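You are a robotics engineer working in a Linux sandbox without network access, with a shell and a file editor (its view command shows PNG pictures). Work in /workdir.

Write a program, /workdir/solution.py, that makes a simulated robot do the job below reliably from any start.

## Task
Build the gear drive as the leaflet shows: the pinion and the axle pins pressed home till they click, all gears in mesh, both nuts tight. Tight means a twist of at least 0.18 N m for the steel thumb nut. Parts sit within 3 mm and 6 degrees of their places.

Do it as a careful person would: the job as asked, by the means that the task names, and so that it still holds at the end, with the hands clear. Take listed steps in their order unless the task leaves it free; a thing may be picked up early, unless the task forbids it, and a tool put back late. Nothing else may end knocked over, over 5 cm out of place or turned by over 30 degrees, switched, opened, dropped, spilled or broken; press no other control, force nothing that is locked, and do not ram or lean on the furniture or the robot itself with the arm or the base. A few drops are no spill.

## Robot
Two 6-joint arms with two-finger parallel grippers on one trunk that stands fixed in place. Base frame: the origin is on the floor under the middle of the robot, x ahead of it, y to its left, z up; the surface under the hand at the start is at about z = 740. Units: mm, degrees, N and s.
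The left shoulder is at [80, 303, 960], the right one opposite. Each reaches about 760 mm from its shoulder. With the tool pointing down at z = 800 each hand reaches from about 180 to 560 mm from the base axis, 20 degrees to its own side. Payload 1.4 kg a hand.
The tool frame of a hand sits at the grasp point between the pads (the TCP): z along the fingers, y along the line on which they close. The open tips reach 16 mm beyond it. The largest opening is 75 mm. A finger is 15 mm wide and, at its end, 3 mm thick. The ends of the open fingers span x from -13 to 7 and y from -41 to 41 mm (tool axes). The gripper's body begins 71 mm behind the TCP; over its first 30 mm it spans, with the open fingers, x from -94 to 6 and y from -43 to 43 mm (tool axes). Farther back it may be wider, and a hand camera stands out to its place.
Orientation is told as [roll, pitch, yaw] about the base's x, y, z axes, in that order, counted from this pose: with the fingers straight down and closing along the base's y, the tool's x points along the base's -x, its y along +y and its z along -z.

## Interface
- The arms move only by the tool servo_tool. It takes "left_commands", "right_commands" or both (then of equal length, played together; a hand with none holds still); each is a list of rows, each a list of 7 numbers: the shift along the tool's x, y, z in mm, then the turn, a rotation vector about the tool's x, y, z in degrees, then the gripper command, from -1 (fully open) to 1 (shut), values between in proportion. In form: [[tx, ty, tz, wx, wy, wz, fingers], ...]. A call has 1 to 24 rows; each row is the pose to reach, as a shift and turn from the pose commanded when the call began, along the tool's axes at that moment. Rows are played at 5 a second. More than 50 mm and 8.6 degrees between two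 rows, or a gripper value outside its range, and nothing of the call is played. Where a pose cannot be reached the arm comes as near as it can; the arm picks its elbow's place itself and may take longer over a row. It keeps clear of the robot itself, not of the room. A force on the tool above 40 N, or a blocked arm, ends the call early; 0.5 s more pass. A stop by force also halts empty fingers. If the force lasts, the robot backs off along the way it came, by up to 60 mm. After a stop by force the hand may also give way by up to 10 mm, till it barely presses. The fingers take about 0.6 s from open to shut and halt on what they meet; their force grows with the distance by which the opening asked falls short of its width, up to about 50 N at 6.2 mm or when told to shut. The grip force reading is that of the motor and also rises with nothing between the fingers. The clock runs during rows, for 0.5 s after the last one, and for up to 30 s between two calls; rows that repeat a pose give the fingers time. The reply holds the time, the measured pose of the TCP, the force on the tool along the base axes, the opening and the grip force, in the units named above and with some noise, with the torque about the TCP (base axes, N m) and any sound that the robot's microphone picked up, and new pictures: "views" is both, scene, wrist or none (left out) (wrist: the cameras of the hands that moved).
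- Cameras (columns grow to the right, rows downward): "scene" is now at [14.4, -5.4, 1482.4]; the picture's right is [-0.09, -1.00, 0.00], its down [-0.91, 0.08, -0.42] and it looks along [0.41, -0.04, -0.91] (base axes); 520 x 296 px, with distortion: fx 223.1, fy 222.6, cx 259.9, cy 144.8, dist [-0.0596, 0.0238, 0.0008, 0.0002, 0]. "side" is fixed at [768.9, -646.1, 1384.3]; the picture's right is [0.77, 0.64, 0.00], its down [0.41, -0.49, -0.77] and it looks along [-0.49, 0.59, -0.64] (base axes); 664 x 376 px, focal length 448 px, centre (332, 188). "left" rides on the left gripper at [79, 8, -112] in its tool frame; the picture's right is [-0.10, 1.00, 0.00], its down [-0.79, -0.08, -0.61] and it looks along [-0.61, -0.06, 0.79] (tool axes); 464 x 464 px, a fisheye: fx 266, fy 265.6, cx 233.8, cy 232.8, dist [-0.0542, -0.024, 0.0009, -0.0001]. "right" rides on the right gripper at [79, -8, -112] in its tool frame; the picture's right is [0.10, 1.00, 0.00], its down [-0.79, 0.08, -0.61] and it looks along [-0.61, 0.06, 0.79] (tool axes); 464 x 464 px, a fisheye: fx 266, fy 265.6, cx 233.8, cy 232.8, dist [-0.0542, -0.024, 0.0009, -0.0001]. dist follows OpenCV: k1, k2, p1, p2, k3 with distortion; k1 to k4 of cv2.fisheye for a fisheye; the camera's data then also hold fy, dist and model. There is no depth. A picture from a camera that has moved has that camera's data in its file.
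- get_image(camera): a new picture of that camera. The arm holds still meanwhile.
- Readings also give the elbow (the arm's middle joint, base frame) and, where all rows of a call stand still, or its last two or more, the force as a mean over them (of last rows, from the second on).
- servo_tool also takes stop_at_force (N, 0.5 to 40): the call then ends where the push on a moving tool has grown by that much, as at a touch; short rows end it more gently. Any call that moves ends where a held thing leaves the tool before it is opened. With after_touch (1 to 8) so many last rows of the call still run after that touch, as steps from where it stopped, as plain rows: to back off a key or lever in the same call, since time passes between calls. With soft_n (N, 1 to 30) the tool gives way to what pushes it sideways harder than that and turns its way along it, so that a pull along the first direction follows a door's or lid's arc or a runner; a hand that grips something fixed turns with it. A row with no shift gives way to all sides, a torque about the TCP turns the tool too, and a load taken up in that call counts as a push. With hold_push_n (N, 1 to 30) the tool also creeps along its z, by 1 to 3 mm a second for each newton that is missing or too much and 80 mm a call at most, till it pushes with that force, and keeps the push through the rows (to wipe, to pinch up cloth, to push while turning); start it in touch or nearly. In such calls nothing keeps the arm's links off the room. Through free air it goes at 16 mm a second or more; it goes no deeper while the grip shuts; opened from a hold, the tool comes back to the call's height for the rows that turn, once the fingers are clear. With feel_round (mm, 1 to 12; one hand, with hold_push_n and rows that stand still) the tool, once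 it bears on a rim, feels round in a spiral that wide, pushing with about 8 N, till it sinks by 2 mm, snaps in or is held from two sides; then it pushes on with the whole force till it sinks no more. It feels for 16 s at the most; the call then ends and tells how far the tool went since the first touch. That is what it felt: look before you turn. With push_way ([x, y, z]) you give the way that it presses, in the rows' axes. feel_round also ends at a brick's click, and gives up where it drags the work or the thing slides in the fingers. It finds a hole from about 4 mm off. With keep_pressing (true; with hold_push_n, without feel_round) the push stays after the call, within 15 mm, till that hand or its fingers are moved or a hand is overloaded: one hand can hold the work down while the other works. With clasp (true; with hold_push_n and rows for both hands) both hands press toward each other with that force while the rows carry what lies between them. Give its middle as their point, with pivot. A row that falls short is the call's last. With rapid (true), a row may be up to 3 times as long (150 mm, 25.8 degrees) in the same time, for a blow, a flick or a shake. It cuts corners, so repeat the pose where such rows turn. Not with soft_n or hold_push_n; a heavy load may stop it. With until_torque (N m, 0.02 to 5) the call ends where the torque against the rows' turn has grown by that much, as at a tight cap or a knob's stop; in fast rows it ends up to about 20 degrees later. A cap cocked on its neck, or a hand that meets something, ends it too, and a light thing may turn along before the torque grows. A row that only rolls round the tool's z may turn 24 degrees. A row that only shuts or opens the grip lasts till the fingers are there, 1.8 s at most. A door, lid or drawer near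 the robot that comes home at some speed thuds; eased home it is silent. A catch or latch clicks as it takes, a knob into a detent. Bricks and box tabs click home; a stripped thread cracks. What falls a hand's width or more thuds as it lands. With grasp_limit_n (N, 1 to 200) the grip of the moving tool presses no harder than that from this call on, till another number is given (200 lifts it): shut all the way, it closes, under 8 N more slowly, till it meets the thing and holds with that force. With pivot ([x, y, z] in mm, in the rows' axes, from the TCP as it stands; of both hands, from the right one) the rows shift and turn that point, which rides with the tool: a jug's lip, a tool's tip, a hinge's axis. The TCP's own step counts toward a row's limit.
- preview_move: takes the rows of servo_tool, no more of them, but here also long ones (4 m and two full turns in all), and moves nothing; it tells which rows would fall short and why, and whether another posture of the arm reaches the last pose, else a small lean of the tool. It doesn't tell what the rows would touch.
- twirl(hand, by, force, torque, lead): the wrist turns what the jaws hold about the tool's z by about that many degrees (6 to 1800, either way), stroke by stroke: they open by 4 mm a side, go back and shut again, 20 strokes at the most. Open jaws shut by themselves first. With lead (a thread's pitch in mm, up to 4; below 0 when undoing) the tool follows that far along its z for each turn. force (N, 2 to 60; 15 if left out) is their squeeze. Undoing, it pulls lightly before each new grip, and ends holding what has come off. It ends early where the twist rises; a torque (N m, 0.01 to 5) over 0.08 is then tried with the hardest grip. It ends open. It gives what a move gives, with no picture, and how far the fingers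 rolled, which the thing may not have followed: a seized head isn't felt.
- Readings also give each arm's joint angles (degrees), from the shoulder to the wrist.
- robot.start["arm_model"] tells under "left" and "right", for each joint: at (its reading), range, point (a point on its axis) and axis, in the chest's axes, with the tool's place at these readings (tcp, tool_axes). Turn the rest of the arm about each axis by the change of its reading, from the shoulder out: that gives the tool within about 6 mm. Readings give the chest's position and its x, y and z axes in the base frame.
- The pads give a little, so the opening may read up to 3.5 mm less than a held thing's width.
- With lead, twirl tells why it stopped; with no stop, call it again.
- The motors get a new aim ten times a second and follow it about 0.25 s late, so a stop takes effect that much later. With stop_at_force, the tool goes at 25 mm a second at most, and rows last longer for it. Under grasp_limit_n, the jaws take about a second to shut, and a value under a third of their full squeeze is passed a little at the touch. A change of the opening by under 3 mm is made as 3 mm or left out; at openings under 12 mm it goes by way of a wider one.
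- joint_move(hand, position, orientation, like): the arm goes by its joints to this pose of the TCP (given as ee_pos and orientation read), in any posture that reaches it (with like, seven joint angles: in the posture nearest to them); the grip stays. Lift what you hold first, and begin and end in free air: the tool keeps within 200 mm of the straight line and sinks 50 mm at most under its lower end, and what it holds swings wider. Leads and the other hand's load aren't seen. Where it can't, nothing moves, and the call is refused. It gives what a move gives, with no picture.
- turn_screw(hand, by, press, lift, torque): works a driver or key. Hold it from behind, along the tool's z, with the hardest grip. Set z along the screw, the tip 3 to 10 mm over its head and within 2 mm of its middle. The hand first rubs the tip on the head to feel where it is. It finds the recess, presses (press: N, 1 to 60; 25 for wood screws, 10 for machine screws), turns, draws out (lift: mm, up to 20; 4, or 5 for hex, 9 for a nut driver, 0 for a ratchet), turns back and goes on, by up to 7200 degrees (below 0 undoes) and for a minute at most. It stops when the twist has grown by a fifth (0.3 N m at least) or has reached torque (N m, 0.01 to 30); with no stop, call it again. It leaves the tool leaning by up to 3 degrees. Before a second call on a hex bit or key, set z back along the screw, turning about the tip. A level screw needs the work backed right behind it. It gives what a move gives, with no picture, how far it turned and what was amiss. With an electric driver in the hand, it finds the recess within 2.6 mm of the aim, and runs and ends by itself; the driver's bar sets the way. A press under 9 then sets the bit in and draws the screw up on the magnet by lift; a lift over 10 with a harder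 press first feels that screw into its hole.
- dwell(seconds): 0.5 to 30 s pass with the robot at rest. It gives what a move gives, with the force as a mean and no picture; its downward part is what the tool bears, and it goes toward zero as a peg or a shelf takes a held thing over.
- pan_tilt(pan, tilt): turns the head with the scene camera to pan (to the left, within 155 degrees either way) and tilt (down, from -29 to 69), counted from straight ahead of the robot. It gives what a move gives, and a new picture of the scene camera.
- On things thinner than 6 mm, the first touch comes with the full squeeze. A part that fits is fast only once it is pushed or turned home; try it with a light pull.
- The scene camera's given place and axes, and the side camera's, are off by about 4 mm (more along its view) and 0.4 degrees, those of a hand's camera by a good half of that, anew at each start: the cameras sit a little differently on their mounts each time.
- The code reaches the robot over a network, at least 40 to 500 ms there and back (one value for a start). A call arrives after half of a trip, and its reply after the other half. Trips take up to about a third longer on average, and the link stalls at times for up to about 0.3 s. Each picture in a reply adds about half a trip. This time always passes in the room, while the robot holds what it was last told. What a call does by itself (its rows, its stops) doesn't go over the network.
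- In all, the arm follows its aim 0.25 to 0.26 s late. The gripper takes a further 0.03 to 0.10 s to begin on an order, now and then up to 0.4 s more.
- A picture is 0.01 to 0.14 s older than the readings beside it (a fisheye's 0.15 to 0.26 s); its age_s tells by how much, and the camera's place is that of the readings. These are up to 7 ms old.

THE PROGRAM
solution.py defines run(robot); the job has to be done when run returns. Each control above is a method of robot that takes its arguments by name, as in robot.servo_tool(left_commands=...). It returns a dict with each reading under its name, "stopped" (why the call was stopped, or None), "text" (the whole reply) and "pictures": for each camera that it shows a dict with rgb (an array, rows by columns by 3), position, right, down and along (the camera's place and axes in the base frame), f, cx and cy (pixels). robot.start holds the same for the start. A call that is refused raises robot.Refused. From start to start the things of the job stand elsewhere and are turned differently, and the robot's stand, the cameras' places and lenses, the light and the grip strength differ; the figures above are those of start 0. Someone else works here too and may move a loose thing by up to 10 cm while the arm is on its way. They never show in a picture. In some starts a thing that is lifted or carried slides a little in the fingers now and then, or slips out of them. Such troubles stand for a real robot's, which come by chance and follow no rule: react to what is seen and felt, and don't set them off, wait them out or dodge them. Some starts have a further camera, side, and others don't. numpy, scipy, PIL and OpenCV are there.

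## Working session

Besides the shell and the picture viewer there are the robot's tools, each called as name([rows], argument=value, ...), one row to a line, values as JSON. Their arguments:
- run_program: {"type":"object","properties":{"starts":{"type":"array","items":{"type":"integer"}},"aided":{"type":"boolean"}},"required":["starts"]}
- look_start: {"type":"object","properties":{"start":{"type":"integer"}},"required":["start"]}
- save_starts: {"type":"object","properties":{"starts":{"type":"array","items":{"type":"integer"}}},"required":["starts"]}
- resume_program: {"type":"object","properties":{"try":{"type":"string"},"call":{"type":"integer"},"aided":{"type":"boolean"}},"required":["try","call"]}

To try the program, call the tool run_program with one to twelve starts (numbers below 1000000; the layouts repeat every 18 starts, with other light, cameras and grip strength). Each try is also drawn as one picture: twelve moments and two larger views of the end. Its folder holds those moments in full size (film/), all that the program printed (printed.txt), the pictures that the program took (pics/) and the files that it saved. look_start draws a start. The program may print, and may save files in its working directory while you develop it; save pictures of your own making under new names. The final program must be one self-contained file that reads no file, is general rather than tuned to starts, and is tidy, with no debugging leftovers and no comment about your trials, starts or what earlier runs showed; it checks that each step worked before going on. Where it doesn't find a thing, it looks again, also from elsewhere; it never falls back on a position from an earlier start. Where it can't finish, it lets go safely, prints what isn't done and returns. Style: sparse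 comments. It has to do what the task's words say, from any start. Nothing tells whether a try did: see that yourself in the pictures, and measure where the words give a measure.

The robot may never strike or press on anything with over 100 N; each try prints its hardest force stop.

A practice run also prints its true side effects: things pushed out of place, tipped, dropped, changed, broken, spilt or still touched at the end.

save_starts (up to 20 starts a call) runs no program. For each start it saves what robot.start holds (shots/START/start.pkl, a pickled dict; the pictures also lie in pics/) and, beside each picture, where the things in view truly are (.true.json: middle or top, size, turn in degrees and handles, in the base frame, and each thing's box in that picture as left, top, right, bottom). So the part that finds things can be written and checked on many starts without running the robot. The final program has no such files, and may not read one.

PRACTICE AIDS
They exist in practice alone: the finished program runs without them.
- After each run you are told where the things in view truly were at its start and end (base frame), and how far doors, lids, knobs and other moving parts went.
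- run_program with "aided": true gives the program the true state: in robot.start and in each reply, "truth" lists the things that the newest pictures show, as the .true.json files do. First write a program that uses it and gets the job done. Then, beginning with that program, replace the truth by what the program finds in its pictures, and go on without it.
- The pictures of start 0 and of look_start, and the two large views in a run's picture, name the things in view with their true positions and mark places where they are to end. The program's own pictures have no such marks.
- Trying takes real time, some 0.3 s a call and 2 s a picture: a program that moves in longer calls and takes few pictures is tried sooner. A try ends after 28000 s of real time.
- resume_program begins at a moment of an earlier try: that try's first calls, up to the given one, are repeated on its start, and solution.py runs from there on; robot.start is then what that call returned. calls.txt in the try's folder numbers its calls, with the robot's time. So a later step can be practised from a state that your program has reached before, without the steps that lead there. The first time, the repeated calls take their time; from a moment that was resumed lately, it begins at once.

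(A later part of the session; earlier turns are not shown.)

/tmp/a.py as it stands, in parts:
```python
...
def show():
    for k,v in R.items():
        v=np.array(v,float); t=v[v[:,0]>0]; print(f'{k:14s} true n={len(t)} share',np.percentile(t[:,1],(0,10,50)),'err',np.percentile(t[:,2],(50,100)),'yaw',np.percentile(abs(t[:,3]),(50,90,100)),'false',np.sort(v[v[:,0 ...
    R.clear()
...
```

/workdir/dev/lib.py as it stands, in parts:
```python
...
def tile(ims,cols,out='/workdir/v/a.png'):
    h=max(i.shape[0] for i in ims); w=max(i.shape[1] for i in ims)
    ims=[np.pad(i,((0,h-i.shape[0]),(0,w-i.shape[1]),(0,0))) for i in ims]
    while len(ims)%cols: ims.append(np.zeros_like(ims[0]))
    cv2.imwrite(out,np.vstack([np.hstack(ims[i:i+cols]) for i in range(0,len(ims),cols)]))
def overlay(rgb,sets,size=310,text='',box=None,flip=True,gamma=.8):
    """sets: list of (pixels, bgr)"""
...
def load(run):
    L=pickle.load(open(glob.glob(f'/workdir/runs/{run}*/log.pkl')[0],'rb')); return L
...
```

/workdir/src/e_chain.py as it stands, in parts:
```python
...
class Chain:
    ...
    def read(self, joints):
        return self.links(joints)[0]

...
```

```bash
cd /workdir && cat src/k_job* dev/wrap.py dev/x5.py dev/plans.py dev/lib.py; ls start0/pics shots v; ls runs
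```

```text
# ---------------------------------------------------------------- the job

PRESSES = (10, 17, 24, 30)


class Builder(Worker):
    """The steps of the leaflet."""

    def place(self, shape, seat, forces=(3, 6), click=False, spread=(0.3, 0.3, 3, 0.2, 0.2, 3)):
        arm = self.fetch(shape, seat)
        yaw = self.insert(arm, seat)
        self.push_home(arm, seat, yaw, forces, click)
        return self.release(arm, seat.pose, spread)[0]

    def fit_motor(self):
        self.driver = self.place(MOTOR, Seat(frame((RING, 0, DECK)), RING_TOP, 360), spread=(1, 1, 1, 0.3, 0.3, 3))

    def fit_pinion(self):
        shaft = moved(self.driver.pose, (SHAFT, 0, 0))[:2]
        self.driver = self.place(PINION, Seat(frame((*shaft, DECK + 23)), DECK + 36), PRESSES, True)

    def fit_pin(self, k):
        self.place(STOOD_PIN, Seat(frame((SOCKETS[k], 0, DECK)), SOCKET_TOP), PRESSES, True)

    def fit_spacer(self, k):
        self.place(SPACERS[k], Seat(frame((SOCKETS[k], 0, SOCKET_TOP)), DECK + PIN.height))

    def fit_gear(self, k):
        turn = -wrapped(heading(self.driver.pose) - 180, 36) * 10 / 26
        pose = frame((SOCKETS[k], 0, SOCKET_TOP + SPACERS[k].height), turn * UP)
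        self.driver = self.place(GEARS[k], Seat(pose, DECK + PIN.height, 360 / 26))

    def fit_sleeve(self, k):
        self.place(SLEEVE, Seat(frame((STUDS[k], 0, DECK)), STUD_TOP))

    def fit_bar(self):
        self.place(BAR, Seat(frame((0, 0, DECK + SLEEVE.height)), STUD_TOP, 360), spread=(0.3, 0.3, 3, 1, 1, 0.3))

    def steps(self):
        return ([('the motor', self.fit_motor), ('the pinion', self.fit_pinion)]
                + [(f'axle pin {k + 1}', partial(self.fit_pin, k)) for k in range(3)]
                + [(f'the {SPACERS[k].name}', partial(self.fit_spacer, k)) for k in range(3)]
                + [(f'the {GEARS[k].name}', partial(self.fit_gear, k)) for k in range(3)]
                + [(f'sleeve {k + 1}', partial(self.fit_sleeve, k)) for k in range(2)]
                + [('the bridge bar', self.fit_bar)])


# ---- dev wrapper
import pickle, time, traceback
np.set_printoptions(suppress=True, precision=2, linewidth=190)
CALLS, VIEWS, FITS = [], [], []
import builtins
_log = open('log.txt', 'w')
def note(*a): builtins.print(*a, file=_log, flush=True)
def print(*a): note(*a); builtins.print(*a)
class Spy:
    def __init__(s, robot): s.robot = robot; s.start = robot.start; s.Refused = robot.Refused; s.n = 0; s.t = 0
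    def __getattr__(s, name):
        if name.startswith('__') or name == 'robot': raise AttributeError(name)
        def f(**kw):
            r = getattr(s.robot, name)(**kw); s.n += 1; s.t = r.get('time_s', s.t)
            CALLS.append((s.n, name, kw, {k: v for k, v in r.items() if k not in ('pictures', 'text')}))
            for k, v in r.items():
                if k not in s.start and 'mean force' not in k and 'joints allow' not in k and k != 'truth': note(f'   [{s.n}] {k}: {v}')
            return r
        return f
    def __getstate__(s): return {'n': s.n, 't': s.t}
    def __setstate__(s, d): s.__dict__.update(d)
_view = Arm.view
def view_(arm):
    v = _view(arm); v.n = len(VIEWS)
    VIEWS.append(dict(side=arm.side, joints=arm.joints.copy(), aim=arm.aim.copy(), opening=arm.opening, pic=arm.reply['pictures'][arm.side], prior=v.pose.copy(), view=v, call=arm.robot.n, cov=arm.chain.doubt(arm.joints, arm.mount)[1], truth=arm.reply.get('truth')))
    return v
Arm.view = view_
_fit = fit
def fit(view, model, place, cov, *a, **kw):
    import sys
    f = _fit(view, model, place, cov, *a, **kw); M = place(f.values); who = sys._getframe(1)
    name = getattr(getattr(who.f_locals.get('thing'), 'shape', None), 'name', '')
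    FITS.append(dict(n=getattr(view, 'n', -1), who=who.f_code.co_name, name=name, px=view.pixels(moved(M, f.edges[:, :3])), hits=f.hits, M=M, values=f.values, cov=f.cov, prior=cov))
    note(f'     fit v{FITS[-1]["n"]} {who.f_code.co_name} {name} {f.hits.sum()}/{len(f.hits)} {f.values} sd {np.sqrt(np.diag(f.cov))}')
    return f
def dump(bench=None):
    for d in VIEWS:
        v = d.pop('view', None)
        if v is not None: d.update(pose=v.pose, mount=v.mount, held=v.held, gain=v.rgb.mean((0, 1)) / d['pic']['rgb'].mean((0, 1)))
    arms = {a.side: dict(a.chain.__dict__, mount=a.mount, lags=a.lags) for a in bench.arms} if bench else None
    pickle.dump(dict(calls=CALLS, views=VIEWS, fits=FITS, arms=arms), open('log.pkl', 'wb'))
def trace(*a): note('  ', f'[{CALLS[-1][0]}]', *[np.round(x, 2) if isinstance(x, (float, np.floating)) else x for x in a])
def run(robot):
    robot = Spy(robot); b = Builder(robot)
    try:
        b.prepare(); note([(t.shape.name, t.pose[:2, 3].round().tolist()) for t in b.things])
        for name, step in b.steps()[:5]:
            note('STEP', name, robot.t, robot.n); step()
    except Trouble as e: print(e); note(traceback.format_exc())
    finally: dump(b)
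exec(open('/workdir/dev/lib.py').read())
def trace(*a): pass
def fake(s):
    st=pickle.load(open(f'/workdir/shots/{s}/start.pkl','rb')); R=type('R',(),dict(start=st)); b=Builder(R)
    for a in b.arms: a.chain.stand=inverse(plate_of(s))
    b.things=[Thing(sh,p) for sh in KIT for p in true_poses(s,sh)]; return b
for s in map(int,sys.argv[1:]):
    b=fake(s); out=[]; t0=time.time()
    def place(shape,seat,*a,**k):
        g=min((b.plan(t,seat) for t in b.loose(shape)),key=lambda g:g.cost); mark=''
        if g.cost==np.inf: g=min((b.plan(t) for t in b.loose(shape)),key=lambda g:g.cost); mark='*'
        out.append(f'{mark}{shape.name[:2]}{shape.name.split()[-1][:2]}:'+(f'{g.arm.side[0]}{g.tilt}/{g.cost:.0f}' if g.arm else 'NONE'))
        b.things.remove(g.thing or b.loose(shape)[0]); t=Thing(PIN if shape is STOOD_PIN else shape,seat.pose,True); b.things.append(t); return t
    b.place=place
    for n,st in b.steps(): st()
    for k in(0,1): place(NUT,Seat(frame((STUDS[k],0,76.6)),STUD_TOP))
    print(s,' '.join(out),round(time.time()-t0))
import glob,pickle,time,json,sys
for f in sorted(glob.glob('/workdir/src/[a-z]_*.py')): exec(compile(open(f).read(),f,'exec'))
np.set_printoptions(suppress=True,precision=2,linewidth=170)
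def tile(ims,cols,out='/workdir/v/a.png'):
    h=max(i.shape[0] for i in ims); w=max(i.shape[1] for i in ims)
    ims=[np.pad(i,((0,h-i.shape[0]),(0,w-i.shape[1]),(0,0))) for i in ims]
    while len(ims)%cols: ims.append(np.zeros_like(ims[0]))
    cv2.imwrite(out,np.vstack([np.hstack(ims[i:i+cols]) for i in range(0,len(ims),cols)]))
def overlay(rgb,sets,size=310,text='',box=None,flip=True,gamma=.8):
    """sets: list of (pixels, bgr)"""
    if box is None:
        P=np.vstack([p for p,c in sets]); lo,hi=P.min(0),P.max(0); c=(lo+hi)/2; h=max((hi-lo).max()/2+10,22)
    else: c,h=np.array(box[:2],float),box[2]
    k=size/(2*h)*(-1 if flip else 1); A=np.array([[k,0,size/2-k*c[0]],[0,k,size/2-k*c[1]]])
    im=cv2.warpAffine((255*(np.clip(rgb,0,255)/255.)**gamma).astype(np.uint8)[:,:,::-1].copy(),A,(size,size),flags=cv2.INTER_CUBIC)
    for p,col in sets:
        for u,v in p*k+A[:,2]:
            if abs(u)<3000 and abs(v)<3000: cv2.circle(im,(int(round(u*8)),int(round(v*8))),6,col,-1,cv2.LINE_AA,3)
    cv2.putText(im,text,(3,14),0,.45,(255,255,0),1,cv2.LINE_AA); return im
def truth(s):
    T={}
    for f in glob.glob(f'/workdir/shots/{s%18}/pics/*.true.json'):
        for t in json.load(open(f))['things']: T[(t['name'],tuple(t['centre']))]=t
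    return list(T.values())
def plate_of(s):
    b=[t for t in truth(s) if 'bar' in t['name']][0]['centre']; return frame((b[0]+120,b[1],749),(0,0,-90))
def load(run):
    L=pickle.load(open(glob.glob(f'/workdir/runs/{run}*/log.pkl')[0],'rb')); return L
def mkview(d):
    v=View(d['pic']); v.rgb=v.rgb*d['gain'].astype(np.float32); v.pose=d['pose']; v.mount=d['mount']; v.opening=d['opening']; v.held=d['held']; return v
def chain_of(L,side):
    c=Chain.__new__(Chain); c.__dict__.update(L['arms'][side]); return c
RUNS=[('011',15),('009_start1',1),('010_start0',0),('010_start8',8),('010_start13',13),('010_start16',16)]
def plot(sets,title='',size=(260,260),line=False):
    """sets: (x,y,bgr)"""
    im=np.full((size[1],size[0],3),255,np.uint8); X=np.concatenate([s[0] for s in sets]); Y=np.concatenate([s[1] for s in sets]); lo=np.array([X.min(),Y.min()]); hi=np.array([X.max(),Y.max()])+1e-6
    for x,y,c in sets:
        P=((np.c_[x,y]-lo)/(hi-lo)*(size[0]-50,40-size[1])+(42,size[1]-20)).astype(np.int32)
        for p in P: cv2.circle(im,tuple(p.tolist()),2,c,-1,cv2.LINE_AA)
        if line: cv2.polylines(im,[P],False,c,1,cv2.LINE_AA)
    for t,p in((title,(60,12)),(f'{hi[1]:.2f}',(0,22)),(f'{(hi[1]+lo[1])/2:.2f}',(0,size[1]//2)),(f'{lo[1]:.2f}',(0,size[1]-20)),(f'{lo[0]:.2f}',(35,size[1]-4)),(f'{hi[0]:.2f}',(size[0]-42,size[1]-4))): cv2.putText(im,t,p,0,.4,(0,0,0),1,cv2.LINE_AA)
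    return cv2.rectangle(im,(0,0),(size[0]-1,size[1]-1),(150,150,150))
COL=[(0,0,220),(0,150,0),(220,0,0),(0,160,220),(160,0,160),(160,160,0),(0,0,0),(120,120,120)]
NAMES={'motor':'red gear motor','pinion':'white pinion','sleeve':'black sleeve','thumb nut':'steel thumb nut'}
def true_poses(s,shape):
    P=inverse(plate_of(s)); out=[]
    for t in truth(s):
        if t['name']==NAMES.get(shape.name,shape.name):
            c=moved(P,t['centre']); p=frame((c[0],c[1],BAR.rest*(shape is BAR)),(0,0,t['yaw']+90)); out.append(p@frame((-11.5,0,0)) if shape is MOTOR else p)
    return out
def old(d): v=mkview(d); v.pose=frame((0,0,1.6))@v.pose; return v
def bench():
    b=Bench.__new__(Bench); b.plate=Thing(Plate(),np.eye(4),True); b.things=[]; b.wanted=dict(KIT); b.random=np.random.default_rng(0); return b
shots:
0
1
10
11
12
13
14
15
16
17
2
3
4
5
6
7
8
9

start0/pics:
000_left.json
000_left.png
000_right.json
000_right.png
000_scene.json
000_scene.png
000_side.json
000_side.png

v:
a.png
b.png
m0.png
m1.png
m2.png
002_start7
003_start0
004_start0
005_start0
006_start0
007_start0
008_start0
009_start1
010_start0
010_start13
010_start16
010_start8
011_start15
012_start0
012_start4
012_start9
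013_start2
013_start7
```

View /workdir/start0/pics/000_side.png

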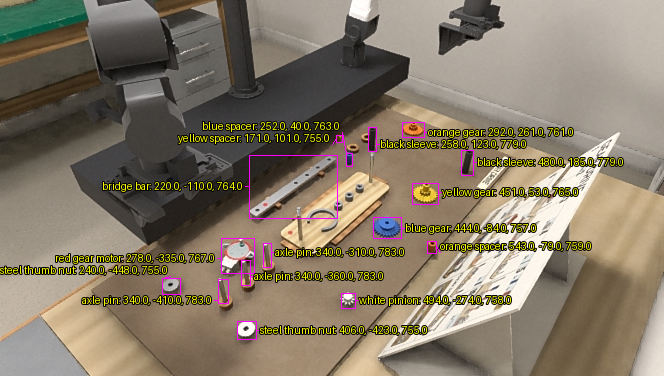

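View /workdir/start0/pics/000_scene.png

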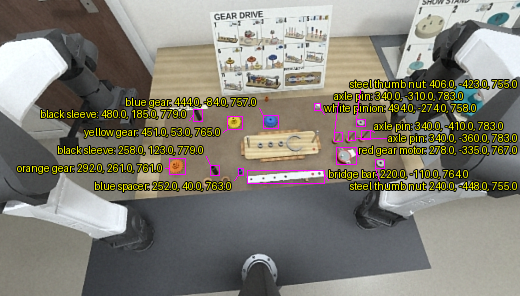

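run_program(starts=[0,5])

```text
start 0: the program ran to its end; ended at 209 s after 63 calls; force stops 0; side effects: none; picture: runs/014_start0/film.png
truly, at the start (base frame, mm): red gear motor middle [278.0, -335.0, 767.0], turned -74.0 degrees; yellow spacer middle [171.0, 101.0, 755.0], turned -55.0 degrees; yellow gear middle [451.0, 53.0, 765.0], turned -70.0 degrees; orange spacer middle [543.0, -79.0, 759.0], turned -168.0 degrees; orange gear middle [292.0, 261.0, 761.0], turned -123.0 degrees; blue spacer middle [252.0, 40.0, 763.0], turned 8.0 degrees; blue gear middle [444.0, -84.0, 757.0], turned 132.0 degrees; black sleeve middle [480.0, 185.0, 779.0], turned 30.0 degrees; black sleeve middle [258.0, 123.0, 779.0], turned 178.0 degrees; bridge bar middle [220.0, -110.0, 764.0], turned -90.0 degrees; white pinion middle [494.0, -274.0, 758.0], turned -71.0 degrees; axle pin middle [340.0, -310.0, 783.0], turned -90.0 degrees; axle pin middle [340.0, -360.0, 783.0], turned -90.0 degrees; axle pin middle [340.0, -410.0, 783.0], turned -90.0 degrees; steel thumb nut middle [406.0, -423.0, 755.0], turned 0.0 degrees; steel thumb nut middle [240.0, -448.0, 755.0], turned 70.0 degrees
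truly, at the end (base frame, mm): red gear motor middle [339.0, -171.0, 779.0], turned -90.0 degrees; yellow spacer middle [171.0, 101.0, 755.0], turned -55.0 degrees; yellow gear middle [451.0, 53.0, 765.0], turned -70.0 degrees; orange spacer middle [543.0, -79.0, 759.0], turned -168.0 degrees; orange gear middle [292.0, 261.0, 761.0], turned -123.0 degrees; blue spacer middle [252.0, 40.0, 763.0], turned 8.0 degrees; blue gear middle [444.0, -84.0, 757.0], turned 132.0 degrees; black sleeve middle [480.0, 185.0, 779.0], turned 30.0 degrees; black sleeve middle [258.0, 123.0, 779.0], turned 178.0 degrees; bridge bar middle [220.0, -110.0, 764.0], turned -90.0 degrees; white pinion middle [494.0, -274.0, 758.0], turned -71.0 degrees; axle pin middle [340.0, -310.0, 783.0], turned -90.0 degrees; axle pin middle [340.0, -360.0, 783.0], turned -90.0 degrees; axle pin middle [340.0, -410.0, 783.0], turned -90.0 degrees; steel thumb nut middle [406.0, -423.0, 755.0], turned 0.0 degrees; steel thumb nut middle [240.0, -448.0, 755.0], turned 70.0 degrees
the pinion is not where it was

start 5: the program ran to its end; ended at 501 s after 176 calls; force stops 0; side effects: none; picture: runs/014_start5/film.png
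truly, at the start (base frame, mm): red gear motor middle [254.0, -323.0, 767.0], turned -155.0 degrees; yellow spacer middle [437.0, 71.0, 755.0], turned -130.0 degrees; yellow gear middle [354.0, 349.0, 765.0], turned 142.0 degrees; orange spacer middle [533.0, 213.0, 759.0], turned -53.0 degrees; orange gear middle [282.0, 225.0, 761.0], turned -115.0 degrees; blue spacer middle [280.0, 315.0, 763.0], turned 47.0 degrees; blue gear middle [459.0, 330.0, 757.0], turned 66.0 degrees; black sleeve middle [500.0, 138.0, 779.0], turned -165.0 degrees; black sleeve middle [172.0, 137.0, 779.0], turned 39.0 degrees; bridge bar middle [220.0, 40.0, 764.0], turned -90.0 degrees; white pinion middle [537.0, -99.0, 758.0], turned 134.0 degrees; axle pin middle [340.0, -160.0, 783.0], turned -90.0 degrees; axle pin middle [340.0, -210.0, 783.0], turned -90.0 degrees; axle pin middle [340.0, -260.0, 783.0], turned -90.0 degrees; steel thumb nut middle [383.0, -355.0, 755.0], turned -51.0 degrees; steel thumb nut middle [203.0, -227.0, 755.0], turned 12.0 degrees
truly, at the end (base frame, mm): red gear motor middle [340.0, -22.0, 779.0], turned -89.0 degrees; yellow spacer middle [437.0, 71.0, 755.0], turned -130.0 degrees; yellow gear middle [354.0, 349.0, 765.0], turned 142.0 degrees; orange spacer middle [533.0, 213.0, 759.0], turned -53.0 degrees; orange gear middle [282.0, 225.0, 761.0], turned -115.0 degrees; blue spacer middle [280.0, 315.0, 763.0], turned 47.0 degrees; blue gear middle [459.0, 330.0, 757.0], turned 66.0 degrees; black sleeve middle [500.0, 138.0, 779.0], turned -165.0 degrees; black sleeve middle [172.0, 137.0, 779.0], turned 39.0 degrees; bridge bar middle [220.0, 40.0, 764.0], turned -90.0 degrees; white pinion middle [339.0, 3.0, 796.0], turned -134.0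 degrees; axle pin middle [340.0, 40.0, 795.0], turned -96.0 degrees; axle pin middle [340.0, 77.0, 795.0], turned -85.0 degrees; axle pin middle [340.0, 113.0, 795.0], turned -60.0 degrees; steel thumb nut middle [383.0, -355.0, 755.0], turned -51.0 degrees; steel thumb nut middle [203.0, -227.0, 755.0], turned 12.0 degrees
```

```bash
cd /workdir && awk '/STEP/{f=1} f' runs/014_start5/log.txt | grep -v 'sight_plate' | cut -c1-170 | head -190
```

```text
STEP the motor 149.3 39
   [39] plan motor 13.72 right 180 -5
     fit v24 measure  273/294 [-0.44  0.38 -0.1   0.01  0.    0.32] sd [0.23 0.11 0.57 0.19 0.2  0.27]
     fit v24 measure  103/103 [ 0.06  0.5  -0.1  -0.   -0.    0.  ] sd [0.45 0.16 0.68 0.2  0.2  3.  ]
     fit v24 measure  67/92 [-0.46  0.48  0.11 -0.01  0.   -0.  ] sd [0.41 0.54 0.63 0.19 0.19 3.  ]
     fit v24 measure  40/183 [ 0.48  1.71 -0.02 -0.02  0.02 -0.  ] sd [0.46 0.42 0.7  0.19 0.2  3.  ]
     fit v24 measure  63/192 [ 0.25  2.28  0.07  0.   -0.01 -0.  ] sd [0.48 0.65 0.69 0.2  0.19 3.  ]
     fit v24 measure  42/163 [-1.23 -0.78  0.1  -0.   -0.    0.  ] sd [1.32 0.4  0.67 0.2  0.2  3.  ]
     fit v25 measure  274/290 [-0.39 -0.39 -0.4   0.02  0.02 -0.12] sd [0.24 0.1  0.5  0.19 0.19 0.24]
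     fit v25 measure  23/172 [-0.53  1.66 -0.02 -0.    0.01  0.  ] sd [0.51 0.65 0.7  0.2  0.2  3.  ]
     fit v25 measure  31/92 [-1.78 -0.73  0.02  0.   -0.    0.  ] sd [0.87 1.07 0.69 0.2  0.2  3.  ]
     fit v25 measure  58/193 [ 1.89 -2.07 -0.12  0.01  0.01  0.  ] sd [0.5  0.63 0.67 0.2  0.2  3.  ]
     fit v25 measure  46/193 [ 0.16 -0.5  -0.02 -0.   -0.   -0.  ] sd [2.23 0.61 0.59 0.2  0.2  3.  ]
     fit v26 measure  255/275 [ 0.44 -0.04 -0.24 -0.05 -0.04  0.15] sd [0.2  0.07 0.36 0.31 0.26 0.21]
     fit v27 measure  245/275 [ 0.21  0.04 -0.44 -0.08 -0.27  0.26] sd [0.23 0.08 0.43 0.25 0.4  0.23]
     fit v27 measure  246/275 [ 0.49  0.09 -0.94 -0.09 -0.87  0.29] sd [0.28 0.08 0.51 0.3  0.54 0.22]
     fit v28 measure  236/275 [ 0.18  0.04 -0.4  -0.06 -0.26  0.3 ] sd [0.24 0.08 0.45 0.26 0.41 0.23]
     fit v28 measure  239/275 [ 0.53  0.09 -1.02 -0.09 -0.91  0.31] sd [0.31 0.08 0.56 0.31 0.57 0.22]
     fit v29 measure  246/275 [ 0.18  0.03 -0.38 -0.06 -0.24  0.18] sd [0.24 0.08 0.45 0.25 0.4  0.24]
     fit v29 measure  246/275 [ 0.43  0.08 -0.81 -0.06 -0.72  0.2 ] sd [0.29 0.08 0.53 0.3  0.55 0.22]
   [56] insert 0 [-0.64 -0.75 -8.23] 0.21 [-0.16  0.01  3.02]
   [57] home 3 [0.76 0.07 0.4 ] 0.24 [ 0.37 -0.48 -0.28] 
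   [57] home [0.76 0.07 0.4 ] 0.24 [ 0.37 -0.48 -0.28] 
     fit v30 measure  249/290 [ 0.27  0.08 -0.26  0.01  0.06  0.08] sd [0.29 0.13 0.61 0.28 0.28 0.27]
   [60] released [ 0.27  0.08 -0.26] 0.08 0.86
STEP the pinion 210.3 60
   [60] plan pinion 24.99 right 0 -5
     fit v31 measure  45/93 [-0.89 -0.21 -0.01 -0.01  0.   -0.  ] sd [0.32 0.32 0.69 0.2  0.2  3.  ]
     fit v31 measure  75/101 [-0.84  0.61 -0.02  0.    0.    0.69] sd [0.26 0.24 0.69 0.2  0.2  1.45]
     fit v31 measure  34/169 [ 0.83 -0.26  0.08  0.    0.01 -0.  ] sd [1.18 1.01 0.66 0.2  0.2  3.  ]
     fit v31 measure  42/193 [ 0.75  0.07  0.03 -0.    0.   -0.  ] sd [1.03 0.97 0.67 0.2  0.2  3.  ]
     fit v31 measure  35/192 [-0.23  0.39 -0.04 -0.   -0.    0.  ] sd [0.97 0.84 0.67 0.2  0.2  3.  ]
     fit v31 measure  28/193 [-1.2   0.82 -0.09 -0.   -0.01 -0.  ] sd [0.83 0.82 0.67 0.2  0.2  3.  ]
     fit v32 measure  35/80 [ 1.57  0.21 -0.01 -0.   -0.01  0.  ] sd [0.24 0.42 0.68 0.2  0.2  3.  ]
     fit v32 measure  58/95 [ 0.47  0.74 -0.03 -0.01 -0.   -0.13] sd [0.19 0.36 0.68 0.2  0.2  2.97]
     fit v32 measure  34/147 [ 0.07 -0.49 -0.01  0.    0.    0.  ] sd [0.97 0.28 0.68 0.2  0.2  3.  ]
     fit v32 measure  34/193 [ 0.17 -0.55  0.07  0.01 -0.    0.  ] sd [1.18 1.15 0.63 0.2  0.2  3.  ]
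     fit v32 measure  26/149 [ 0.16  0.2   0.02 -0.    0.   -0.  ] sd [1.42 1.21 0.63 0.2  0.2  3.  ]
     fit v32 measure  29/151 [-0.97 -1.63  0.04  0.01 -0.    0.  ] sd [1.08 1.02 0.64 0.2  0.2  3.  ]
     fit v33 measure  6/26 [ 0.23 -0.01  0.02 -0.   -0.   -0.  ] sd [0.46 0.43 0.49 0.4  0.3  3.  ]
     fit v33 measure  24/38 [ 0.13  0.04  0.    0.   -0.02 -0.42] sd [0.33 0.35 0.49 0.4  0.3  2.79]
     fit v34 measure  12/27 [-0.02 -0.03 -0.07  0.01  0.01 -0.  ] sd [0.41 0.32 0.77 0.3  0.59 1.5 ]
     fit v34 measure  29/39 [-0.01 -0.05 -0.12  0.   -0.08 -0.01] sd [0.38 0.28 0.75 0.3  0.57 1.5 ]
     fit v34 measure  11/27 [-0.01 -0.05 -0.05  0.01  0.53 -0.  ] sd [1.61 0.38 2.56 0.4  3.4  2.  ]
     fit v34 measure  29/39 [ 0.31 -0.08 -0.86 -0.   -1.8   0.  ] sd [1.11 0.3  2.14 0.4  1.81 2.  ]
     fit v35 measure  12/27 [-0.01 -0.08 -0.08 -0.    0.    0.  ] sd [0.4  0.34 0.79 0.3  0.58 1.5 ]
     fit v35 measure  30/39 [-0.02 -0.08 -0.16 -0.   -0.05  0.  ] sd [0.38 0.28 0.76 0.3  0.58 1.5 ]
     fit v35 measure  12/27 [ 0.08 -0.12 -0.25 -0.    0.26 -0.  ] sd [1.6  0.4  2.53 0.4  3.06 2.  ]
     fit v35 measure  29/39 [ 0.26 -0.11 -0.78 -0.01 -1.5   0.03] sd [1.13 0.31 2.22 0.4  1.99 1.99]
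     fit v36 measure  9/26 [ 0.01 -0.06 -0.07  0.   -0.01 -0.  ] sd [0.42 0.35 0.78 0.3  0.6  1.5 ]
     fit v36 measure  30/39 [-0.   -0.07 -0.16 -0.   -0.08 -0.01] sd [0.38 0.28 0.75 0.3  0.57 1.5 ]
     fit v36 measure  11/26 [ 0.34 -0.12 -0.74 -0.01 -1.23 -0.  ] sd [1.65 0.4  2.68 0.4  3.84 2.  ]
     fit v36 measure  29/39 [ 0.26 -0.1  -0.77 -0.   -1.25 -0.01] sd [1.1  0.32 2.12 0.4  1.65 2.  ]
   [79] insert 0 [-0.5   0.25 -1.9 ] 0.34 [0.82 0.26 3.89]
     fit v37 measure  8/27 [-0.01 -0.08 -0.08 -0.    0.   -0.  ] sd [0.42 0.36 0.77 0.3  0.6  1.5 ]
     fit v37 measure  28/39 [-0.02 -0.08 -0.14 -0.   -0.07 -0.  ] sd [0.39 0.28 0.75 0.3  0.57 1.5 ]
     fit v37 measure  8/26 [ 0.15 -0.11 -0.37 -0.   -0.19  0.  ] sd [1.7  0.43 2.86 0.4  4.85 2.  ]
     fit v37 measure  29/39 [ 0.3  -0.09 -0.87 -0.01 -1.63  0.  ] sd [1.11 0.32 2.13 0.4  1.74 1.99]
   [82] insert 1 [ 0.35 -0.58 -8.8 ] 0.24 [ 0.14 -0.14  0.96]
   [83] home 10 [ 0.33 -0.01  3.9 ] 0.25 [-0.85  0.4   4.61] 
   [84] home 17 [-0.22 -1.75  3.7 ] 0.49 [-0.22  0.05 12.97] 
   [85] heard: snap
   [85] home 24 [-1.03 -2.73  2.95] 0.72 [-1.06  0.1  20.81] heard snap
   [86] home 30 [ 0.21 -4.56  2.05] 1.15 [-0.93  0.17 27.82] heard snap
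   [87] home [ 0.83 -7.44 -1.61] 1.72 [-1.29  0.29 32.02] heard snap
     fit v38 measure  28/86 [ 0.03 -0.01  0.94  0.01  0.01  0.  ] sd [0.28 0.21 0.96 0.2  0.2  3.  ]
     fit v38 measure  75/98 [ 0.11 -0.2   0.94  0.03  0.01 -1.43] sd [0.27 0.17 0.74 0.2  0.2  1.48]
   [90] released [0.23 0.04 0.94] 102.15 0.77
STEP axle pin 1 286.7 90
   [90] plan axle pin 9.03 right 75 -5
     fit v39 measure  103/103 [-1.05  0.68 -0.23  0.01  0.01  0.  ] sd [0.31 0.28 0.68 0.2  0.2  3.  ]
     fit v39 measure  88/109 [-0.38  0.33  0.13 -0.03  0.01 -0.  ] sd [0.17 0.31 0.67 0.18 0.19 3.  ]
     fit v39 measure  90/119 [-0.35  0.11  0.06  0.    0.02  0.  ] sd [0.28 0.32 0.67 0.19 0.18 3.  ]
     fit v39 measure  95/110 [-0.27 -0.19  0.1  -0.01  0.01  0.  ] sd [0.44 0.32 0.65 0.18 0.19 3.  ]
     fit v39 measure  61/180 [-0.87  0.13 -0.01  0.   -0.01  0.  ] sd [1.77 1.41 0.67 0.2  0.2  3.  ]
     fit v39 measure  35/184 [ 1.08 -0.64  0.04  0.01  0.01 -0.  ] sd [0.85 0.6  0.68 0.2  0.2  3.  ]
     fit v39 measure  31/172 [ 0.15  0.27  0.01 -0.   -0.    0.  ] sd [1.26 1.06 0.66 0.2  0.2  3.  ]
     fit v39 measure  38/131 [-0.63 -1.63  0.01 -0.01  0.    0.  ] sd [0.66 0.34 0.69 0.19 0.2  3.  ]
     fit v40 measure  40/157 [-0.76 -1.18 -0.08  0.01 -0.01 -0.  ] sd [2.08 1.65 0.68 0.2  0.2  3.  ]
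     fit v40 measure  31/175 [ 0.73  0.5   0.06  0.    0.01 -0.  ] sd [0.89 0.64 0.67 0.2  0.2  3.  ]
     fit v40 measure  20/151 [ 0.87 -0.4   0.04  0.    0.   -0.  ] sd [0.85 0.68 0.68 0.2  0.2  3.  ]
     fit v41 measure  71/89 [-0.16 -0.3   0.04 -0.04  0.05 -0.  ] sd [0.31 0.24 0.48 0.31 0.24 3.  ]
     fit v42 measure  24/34 [ 0.    0.07 -0.06  0.07  0.04 -0.  ] sd [0.42 0.28 0.77 0.27 0.58 1.5 ]
     fit v42 measure  27/36 [ 0.2   0.03 -1.13  0.05  1.27 -0.01] sd [1.57 0.32 2.62 0.36 2.73 2.  ]
     fit v43 measure  25/34 [-0.01  0.06 -0.05  0.05  0.05 -0.  ] sd [0.42 0.26 0.78 0.27 0.59 1.5 ]
     fit v43 measure  27/36 [-0.05  0.02 -1.03  0.04  1.89 -0.01] sd [1.59 0.31 2.62 0.36 2.85 2.  ]
     fit v44 measure  24/34 [ 0.01  0.03 -0.08  0.04  0.03 -0.  ] sd [0.42 0.25 0.76 0.27 0.58 1.5 ]
     fit v44 measure  29/38 [-0.3   0.14 -0.99  0.11  3.04 -0.06] sd [1.56 0.29 2.6  0.36 2.86 2.  ]
   [102] insert 0 [ 0.26 -0.3  -2.77] 0.16 [ 0.46 -0.35  3.47]
     fit v45 measure  23/34 [ 0.    0.06 -0.06  0.05  0.03 -0.  ] sd [0.42 0.28 0.77 0.27 0.58 1.5 ]
     fit v45 measure  30/36 [-0.17  0.15 -1.01  0.1   2.57 -0.05] sd [1.6  0.3  2.61 0.35 3.06 2.  ]
   [107] insert 1 [-0.19 -0.5  -3.52] 0.04 [0.7  0.15 4.21]
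   [108] home 10 [-0.12 -0.59 10.16] 0.19 [0.38 0.53 4.47] 
   [109] heard: snap
   [109] home 17 [-0.53 -1.21  0.99] 0.57 [-0.57  0.1  13.79] heard snap
   [110] home 24 [-1.37 -3.12  1.54] 0.9 [-0.41  0.13 20.06] heard snap
   [111] home 30 [-1.59 -6.47  0.37] 1.53 [ 0.37 -0.5  26.74] heard snap
   [112] home [-0.2  -8.96 -3.63] 2.13 [-1.24  0.7  31.36] heard snap
     fit v46 measure  70/79 [ 0.04  0.02 -0.11 -0.01  0.    0.  ] sd [0.17 0.29 0.93 0.2  0.17 3.  ]
   [115] released [ 0.04  0.02 -0.11] -5.04 0.89
STEP axle pin 2 347.0 115
   [115] plan axle pin 14.84 right 75 5
     fit v47 measure  57/58 [ 0.43 -0.47 -0.08  0.    0.01  0.  ] sd [0.24 0.31 0.69 0.2  0.2  3.  ]
     fit v47 measure  84/119 [ 0.43  0.06  0.13 -0.03  0.    0.  ] sd [0.17 0.39 0.65 0.18 0.18 3.  ]
     fit v47 measure  84/110 [ 0.73 -0.23  0.12 -0.02  0.01 -0.  ] sd [0.31 0.39 0.65 0.18 0.19 3.  ]
     fit v47 measure  21/192 [ 2.11 -0.36  0.11  0.    0.01  0.  ] sd [0.76 0.73 0.68 0.2  0.2  3.  ]
     fit v47 measure  45/193 [-1.36  0.11  0.12 -0.   -0.   -0.  ] sd [1.28 1.58 0.62 0.2  0.2  3.  ]
     fit v47 measure  53/193 [-2.99 -0.68  0.1   0.   -0.01 -0.  ] sd [0.94 1.48 0.62 0.2  0.2  3.  ]
     fit v47 measure  38/192 [-0.17  0.32  0.01 -0.   -0.   -0.  ] sd [0.36 0.59 0.69 0.2  0.19 3.  ]
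     fit v48 measure  20/192 [1.02 0.4  0.08 0.   0.   0.  ] sd [0.79 0.79 0.67 0.2  0.2  3.  ]
     fit v48 measure  23/192 [-0.97 -1.27 -0.08  0.01 -0.   -0.  ] sd [0.73 0.65 0.68 0.2  0.2  3.  ]
     fit v48 measure  23/192 [ 0.51  1.94  0.03 -0.   -0.   -0.  ] sd [0.42 0.55 0.69 0.2  0.2  3.  ]
     fit v49 measure  70/87 [0.21 0.31 0.13 0.19 0.01 0.  ] sd [0.38 0.27 0.46 0.34 0.25 3.  ]
     fit v50 measure  33/40 [-0.07 -0.1  -0.55 -0.03 -0.05 -0.  ] sd [0.45 0.22 0.61 0.27 0.59 1.5 ]
     fit v50 measure  36/40 [ 0.23 -0.08 -0.85 -0.04 -0.76 -0.01] sd [1.81 0.31 2.22 0.35 3.19 2.  ]
     fit v51 measure  33/40 [ 0.05 -0.14  0.04 -0.05 -0.06 -0.  ] sd [0.45 0.22 0.61 0.26 0.59 1.5 ]
     fit v51 measure  34/38 [ 0.44 -0.06  0.24  0.   -1.73  0.  ] sd [1.81 0.3  2.19 0.35 2.85 2.  ]
     fit v52 measure  26/40 [ 0.02 -0.08 -0.07 -0.01 -0.02 -0.  ] sd [0.45 0.22 0.62 0.27 0.59 1.5 ]
     fit v52 measure  27/39 [ 0.43 -0.05 -0.3   0.03 -0.54  0.  ] sd [1.83 0.31 2.48 0.36 3.6  2.  ]
   [133] insert 0 [-0.54 -0.21 -2.52] 0.09 [ 0.68 -0.6   2.48]
     fit v53 measure  29/40 [-0.   -0.07 -0.16 -0.01 -0.02 -0.  ] sd [0.45 0.22 0.62 0.27 0.59 1.5 ]
     fit v53 measure  30/39 [ 0.43 -0.05 -0.51 -0.01 -0.57 -0.  ] sd [1.83 0.31 2.42 0.36 3.57 2.  ]
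   [139] insert 1 [-0.45 -0.27 -6.12] 0.23 [0.45 0.1  2.47]
   [140] home 10 [-0.78 -0.42  7.28] 0.29 [0.27 0.45 3.89] 
   [141] heard: snap
   [141] home 17 [-0.85 -0.41  0.89] 0.27 [-1.07  0.53 13.59] heard snap
   [142] home 24 [-0.67 -0.66  0.62] 0.45 [ 0.02 -0.73 20.54] heard snap
   [143] home 30 [-0.2  -3.25 -0.43] 0.64 [-0.83  0.35 27.2 ] heard snap
   [144] home [ 0.4  -6.06 -5.06] 1.03 [-0.28 -0.8  31.29] heard snap
     fit v54 measure  44/78 [ 0.11 -0.    0.17  0.    0.06 -0.  ] sd [0.21 0.3  0.7  0.2  0.17 3.  ]
   [147] released [0.11 0.01 0.17] 5.35 0.56
STEP axle pin 3 427.8 147
   [147] plan axle pin 22.77 right 30 -5
     fit v55 measure  103/103 [ 0.64  1.29 -0.21  0.01  0.    0.  ] sd [0.19 0.33 0.68 0.2  0.2  3.  ]
     fit v55 measure  73/109 [ 0.52  1.17  0.06  0.    0.01 -0.  ] sd [0.29 0.24 0.68 0.17 0.19 3.  ]
     fit v55 measure  27/193 [ 1.22  0.82  0.08 -0.    0.01  0.  ] sd [0.76 0.69 0.68 0.2  0.2  3.  ]
     fit v55 measure  17/192 [-0.93  2.34 -0.1  -0.    0.   -0.  ] sd [0.96 0.78 0.69 0.2  0.2  3.  ]
     fit v55 measure  8/184 [-0.36 -0.43  0.   -0.    0.    0.  ] sd [2.37 2.02 0.7  0.2  0.2  3.  ]
     fit v55 measure  9/171 [ 0.04 -1.23  0.04  0.   -0.   -0.  ] sd [1.28 0.83 0.69 0.2  0.2  3.  ]
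     fit v56 measure  16/130 [ 1.61 -1.99  0.01  0.    0.    0.  ] sd [1.07 0.62 0.69 0.2  0.2  3.  ]
     fit v56 measure  10/172 [ 0.42 -1.15  0.05  0.   -0.    0.  ] sd [1.05 1.1  0.69 0.2  0.2  3.  ]
     fit v56 measure  9/167 [ 0.55 -0.01  0.02  0.    0.    0.  ] sd [1.3  1.14 0.69 0.2  0.2  3.  ]
     fit v56 measure  5/88 [-0.01 -0.    0.    0.   -0.   -0.  ] sd [2.4  2.13 0.7  0.2  0.2  3.  ]
     fit v57 measure  68/84 [-1.   -0.18 -0.01 -0.07  0.03 -0.  ] sd [0.31 0.24 0.48 0.3  0.25 3.  ]
     fit v58 measure  22/39 [-0.13  0.19 -0.33  0.08  0.02 -0.  ] sd [0.42 0.26 0.77 0.27 0.59 1.5 ]
     fit v58 measure  25/41 [-0.08  0.14  0.42  0.09  1.93 -0.04] sd [1.5  0.32 2.91 0.35 3.09 2.  ]
     fit v59 measure  27/39 [-0.12  0.17 -0.29  0.06  0.02 -0.  ] sd [0.42 0.24 0.77 0.26 0.59 1.5 ]
     fit v59 measure  30/42 [-0.3   0.11 -0.34  0.05  1.22 -0.02] sd [1.51 0.32 2.7  0.35 2.97 2.  ]
     fit v60 measure  25/39 [-0.07  0.11 -0.17  0.05  0.04 -0.  ] sd [0.43 0.23 0.8  0.27 0.59 1.5 ]
     fit v60 measure  31/41 [-0.17  0.03 -0.55  0.04  3.19 -0.02] sd [1.52 0.29 2.71 0.35 3.12 2.  ]
   [164] insert 0 [-2.91  1.93  0.59] 0.8 [-1.72  2.46  3.96]
     fit v61 measure  22/39 [-0.14  0.1  -0.4   0.03 -0.01 -0.  ] sd [0.42 0.24 0.76 0.28 0.59 1.5 ]
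     fit v61 measure  19/42 [-0.57  0.09 -0.32  0.04  1.55 -0.02] sd [1.52 0.31 2.75 0.37 3.54 2.  ]
   [168] insert 1 [ 0.28  0.15 -3.8 ] 0.13 [-2.58  2.31  1.22]
   [169] home 10 [-0.59 -0.39  4.73] 0.35 [0.36 0.67 5.11] 
   [170] heard: snap
   [170] home 17 [-1.13 -0.8   0.77] 0.56 [-1.17  1.15 14.19] heard snap
   [171] home 24 [-2.36 -2.61  1.03] 0.84 [-0.48  0.28 20.94] heard snap
   [172] home 30 [-2.09 -5.89 -0.05] 1.19 [ 0.03 -0.32 27.06] heard snap
   [173] home [-1.67 -8.59 -4.7 ] 1.77 [-0.13 -0.15 31.33] heard snap
     fit v62 measure  44/79 [-0.03  0.1   0.93 -0.06 -0.02 -0.  ] sd [0.26 0.24 1.08 0.18 0.19 3.  ]
   [176] released [-0.08  0.07  0.93] 30.12 0.56
```

```bash
cd /workdir && awk '/STEP/{f=1} f' runs/014_start0/log.txt | cut -c1-170 | head -70
```

```text
STEP the motor 143.9 39
   [39] plan motor 25.43 right 180 -15
     fit v24 sight_plate  38/38 [ 0.14  0.11  0.23 -0.03  0.05 -0.01] sd [0.59 0.55 0.64 0.13 0.13 0.1 ]
     fit v24 measure  273/308 [ 0.11  1.51  0.03 -0.02  0.01  0.15] sd [0.17 0.11 0.6  0.19 0.2  0.29]
     fit v24 measure  103/103 [-0.86  1.3  -0.02 -0.01 -0.   -0.  ] sd [0.29 0.22 0.68 0.2  0.2  3.  ]
     fit v24 measure  103/103 [-0.57 -0.11 -0.01  0.   -0.   -0.  ] sd [0.23 0.38 0.68 0.2  0.2  3.  ]
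     fit v24 measure  86/108 [-0.06  0.57  0.03 -0.03  0.02 -0.  ] sd [0.29 0.25 0.68 0.18 0.18 3.  ]
     fit v24 measure  80/109 [-0.58  0.07  0.02  0.04  0.02 -0.  ] sd [0.24 0.26 0.68 0.18 0.18 3.  ]
     fit v24 measure  87/109 [ 0.18  0.26  0.02  0.01  0.04 -0.  ] sd [0.18 0.26 0.69 0.19 0.18 3.  ]
     fit v25 sight_plate  32/33 [ 0.21 -0.14  0.14  0.01  0.06  0.03] sd [0.59 0.51 0.69 0.14 0.13 0.1 ]
     fit v25 measure  269/308 [-0.46  0.38  0.06 -0.01  0.01  0.27] sd [0.17 0.1  0.52 0.19 0.19 0.24]
     fit v25 measure  87/119 [-0.99  0.34  0.02  0.    0.08  0.  ] sd [0.14 0.26 0.67 0.18 0.17 3.  ]
     fit v26 sight_plate  20/31 [ 0.35 -0.03  0.25 -0.01  0.08  0.03] sd [0.73 0.63 0.78 0.14 0.13 0.12]
     fit v26 measure  238/277 [-1.9   0.09 -0.12  0.   -0.01 -0.44] sd [0.14 0.07 0.38 0.34 0.28 0.24]
     fit v27 sight_plate  170/197 [-0.26 -0.07 -0.07 -0.   -0.05 -0.06] sd [0.43 0.43 0.29 0.13 0.13 0.09]
     fit v27 measure  226/277 [ 0.12 -0.02 -0.44 -0.01 -0.06  0.01] sd [0.19 0.08 0.52 0.28 0.48 0.25]
     fit v27 measure  227/278 [ 0.34  0.02 -1.07 -0.03 -0.68 -0.06] sd [0.22 0.08 0.61 0.35 0.8  0.24]
     fit v28 sight_plate  154/195 [-0.    0.23  0.11 -0.02 -0.01 -0.05] sd [0.42 0.41 0.25 0.12 0.13 0.08]
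     fit v28 measure  243/277 [ 0.17 -0.02 -0.47  0.03  0.01 -0.  ] sd [0.17 0.07 0.5  0.27 0.47 0.24]
     fit v28 measure  249/277 [ 0.31  0.01 -0.93  0.03 -0.42 -0.05] sd [0.2  0.08 0.57 0.35 0.77 0.24]
     fit v29 sight_plate  160/210 [ 0.14 -0.2  -0.08  0.02  0.02  0.01] sd [0.39 0.38 0.23 0.12 0.13 0.07]
     fit v29 measure  239/277 [ 0.07 -0.06 -0.27  0.02  0.04 -0.13] sd [0.18 0.08 0.52 0.27 0.46 0.24]
     fit v29 measure  245/277 [ 0.18 -0.04 -0.58  0.02 -0.16 -0.15] sd [0.22 0.08 0.62 0.34 0.74 0.24]
   [55] insert 0 [-0.08 -0.48 -7.85] 0.18 [-0.77 -0.18  3.34]
   [56] home 3 [ 0.03 -0.73  0.04] 0.16 [-0.34 -0.59  1.74] 
   [56] home [ 0.03 -0.73  0.04] 0.16 [-0.34 -0.59  1.74] 
     fit v30 sight_plate  223/288 [ 0.03  0.05 -0.25 -0.05 -0.01 -0.01] sd [0.43 0.4  0.25 0.11 0.12 0.06]
     fit v30 measure  251/294 [ 0.04 -0.56 -0.08 -0.01  0.04  0.11] sd [0.21 0.13 0.66 0.28 0.29 0.26]
   [59] released [ 0.04 -0.56 -0.08] 0.15 0.85
STEP the pinion 200.3 59
   [59] plan pinion 13.41 right 165 -5
     fit v31 sight_plate  239/269 [-0.33  0.75  0.15 -0.06 -0.2  -0.09] sd [0.47 0.57 0.69 0.1  0.12 0.11]
     fit v31 measure  55/55 [ 0.87  0.07  0.05 -0.   -0.   -0.  ] sd [0.38 0.31 0.69 0.2  0.2  3.  ]
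     fit v31 measure  35/90 [ 0.99  1.01 -0.02  0.    0.01  0.  ] sd [0.31 0.38 0.69 0.2  0.2  3.  ]
     fit v31 measure  76/102 [ 1.08  0.77  0.03 -0.01  0.01  0.52] sd [0.2  0.3  0.69 0.2  0.2  1.61]
     fit v31 measure  89/109 [ 0.24 -1.29 -0.06 -0.04  0.01  0.  ] sd [0.25 0.53 0.67 0.19 0.19 3.  ]
     fit v31 measure  96/103 [ 1.4  -1.13 -0.02 -0.04  0.03  0.  ] sd [0.22 0.54 0.65 0.19 0.18 3.  ]
     fit v32 sight_plate  212/248 [ 0.31  0.31 -0.01  0.02  0.05 -0.01] sd [0.4  0.49 0.6  0.09 0.11 0.11]
     fit v32 measure  27/71 [-0.11  3.03  0.    0.   -0.    0.  ] sd [0.47 0.36 0.69 0.2  0.2  3.  ]
     fit v32 measure  27/79 [-0.08  2.17  0.01 -0.   -0.   -0.27] sd [0.38 0.31 0.69 0.2  0.2  2.53]
     fit v32 measure  25/76 [-1.94  2.25  0.04  0.   -0.    0.  ] sd [0.49 0.25 0.69 0.2  0.2  3.  ]
     fit v32 measure  20/81 [-1.82  1.93  0.08 -0.   -0.    0.74] sd [0.44 0.35 0.69 0.2  0.2  2.54]
     fit v32 measure  7/57 [-0.37 -0.06  0.03  0.   -0.    0.  ] sd [2.04 2.07 0.69 0.2  0.2  3.  ]
     fit v32 measure  30/99 [-0.02  1.27 -0.08  0.    0.    0.22] sd [1.21 1.13 0.65 0.2  0.2  2.8 ]
the pinion is not where it was
Traceback (most recent call last):
  File "solution.py", line 1661, in run
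    note('STEP', name, robot.t, robot.n); step()
                                          ~~~~^^
  File "solution.py", line 1586, in fit_pinion
    self.driver = self.place(PINION, Seat(frame((*shaft, DECK + 23)), DECK + 36), PRESSES, True)
                  ~~~~~~~~~~^^^^^^^^^^^^^^^^^^^^^^^^^^^^^^^^^^^^^^^^^^^^^^^^^^^^^^^^^^^^^^^^^^^^
  File "solution.py", line 1576, in place
    arm = self.fetch(shape, seat)
  File "solution.py", line 1556, in fetch
    self.pick(grasp)
    ~~~~~~~~~^^^^^^^
  File "solution.py", line 1422, in pick
    raise Trouble(f'the {shape.name} is not where it was')
<run_path>.Trouble: the pinion is not where it was
```

View /workdir/runs/014_start5/film.png

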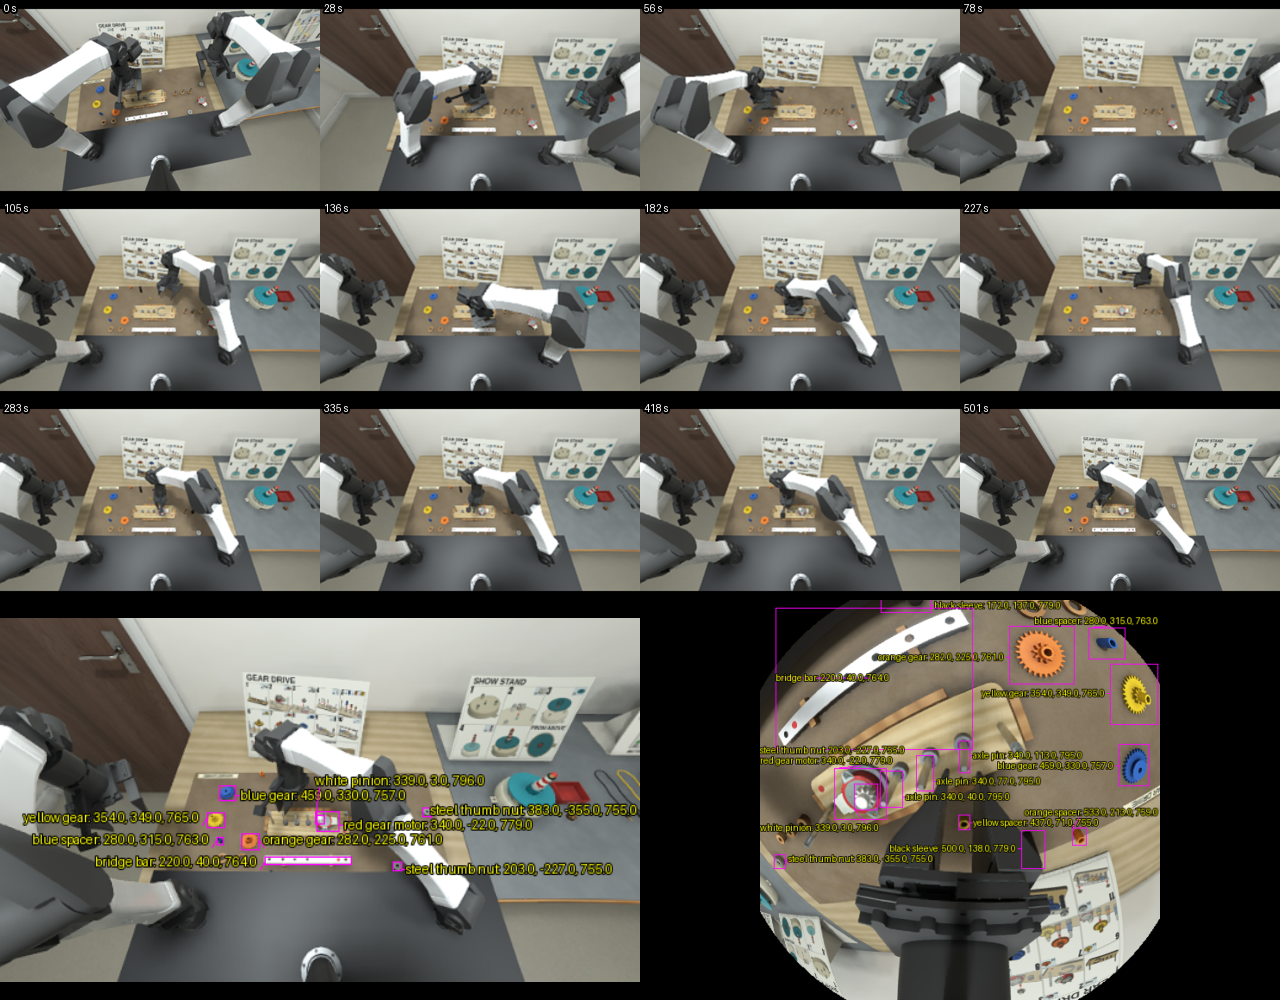

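```bash
cd /workdir && cat > dev/show.py <<'E'
exec(open('/workdir/dev/lib.py').read())
# usage: show.py run v1 v2 ... ; shows the measure fits of these views
L=load(sys.argv[1]); ims=[]
for a in sys.argv[2:]:
    n,*k=map(int,a.split(':')); F=[f for f in L['fits'] if f['n']==n and f['who']=='measure']; d=L['views'][n]; rgb=d['pic']['rgb']*d['gain']
    for f in ([F[i] for i in k] if k else F):
        if len(f['px']): ims.append(overlay(rgb,[(f['px'][f['hits']],(0,255,0)),(f['px'][~f['hits']],(0,0,255))],text=f"v{n} {f['hits'].sum()}/{len(f['hits'])}"))
    if not F: ims.append(overlay(rgb,[],box=(232,232,232),text=f'v{n}'))
tile(ims,4)
E
python3 - <<'E'
import sys; sys.argv=['x']
exec(open('/workdir/dev/lib.py').read())
ims=[]
for run,lst in (('014_start0',[(31,2),(32,0),(32,1)]),('014_start5',[(32,0),(32,1),(33,1),(36,1),(38,1),(41,0),(44,0),(46,0),(60,0)])):
    L=load(run)
    for n,k in lst:
        f=[f for f in L['fits'] if f['n']==n and f['who']=='measure'][k]; d=L['views'][n]; rgb=d['pic']['rgb']*d['gain']
        ims.append(overlay(rgb,[(f['px'][f['hits']],(0,255,0)),(f['px'][~f['hits']],(0,0,255))],text=f"v{n} {f['hits'].sum()}/{len(f['hits'])}"))
tile(ims,4)
E
```

```text
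(no output)
```

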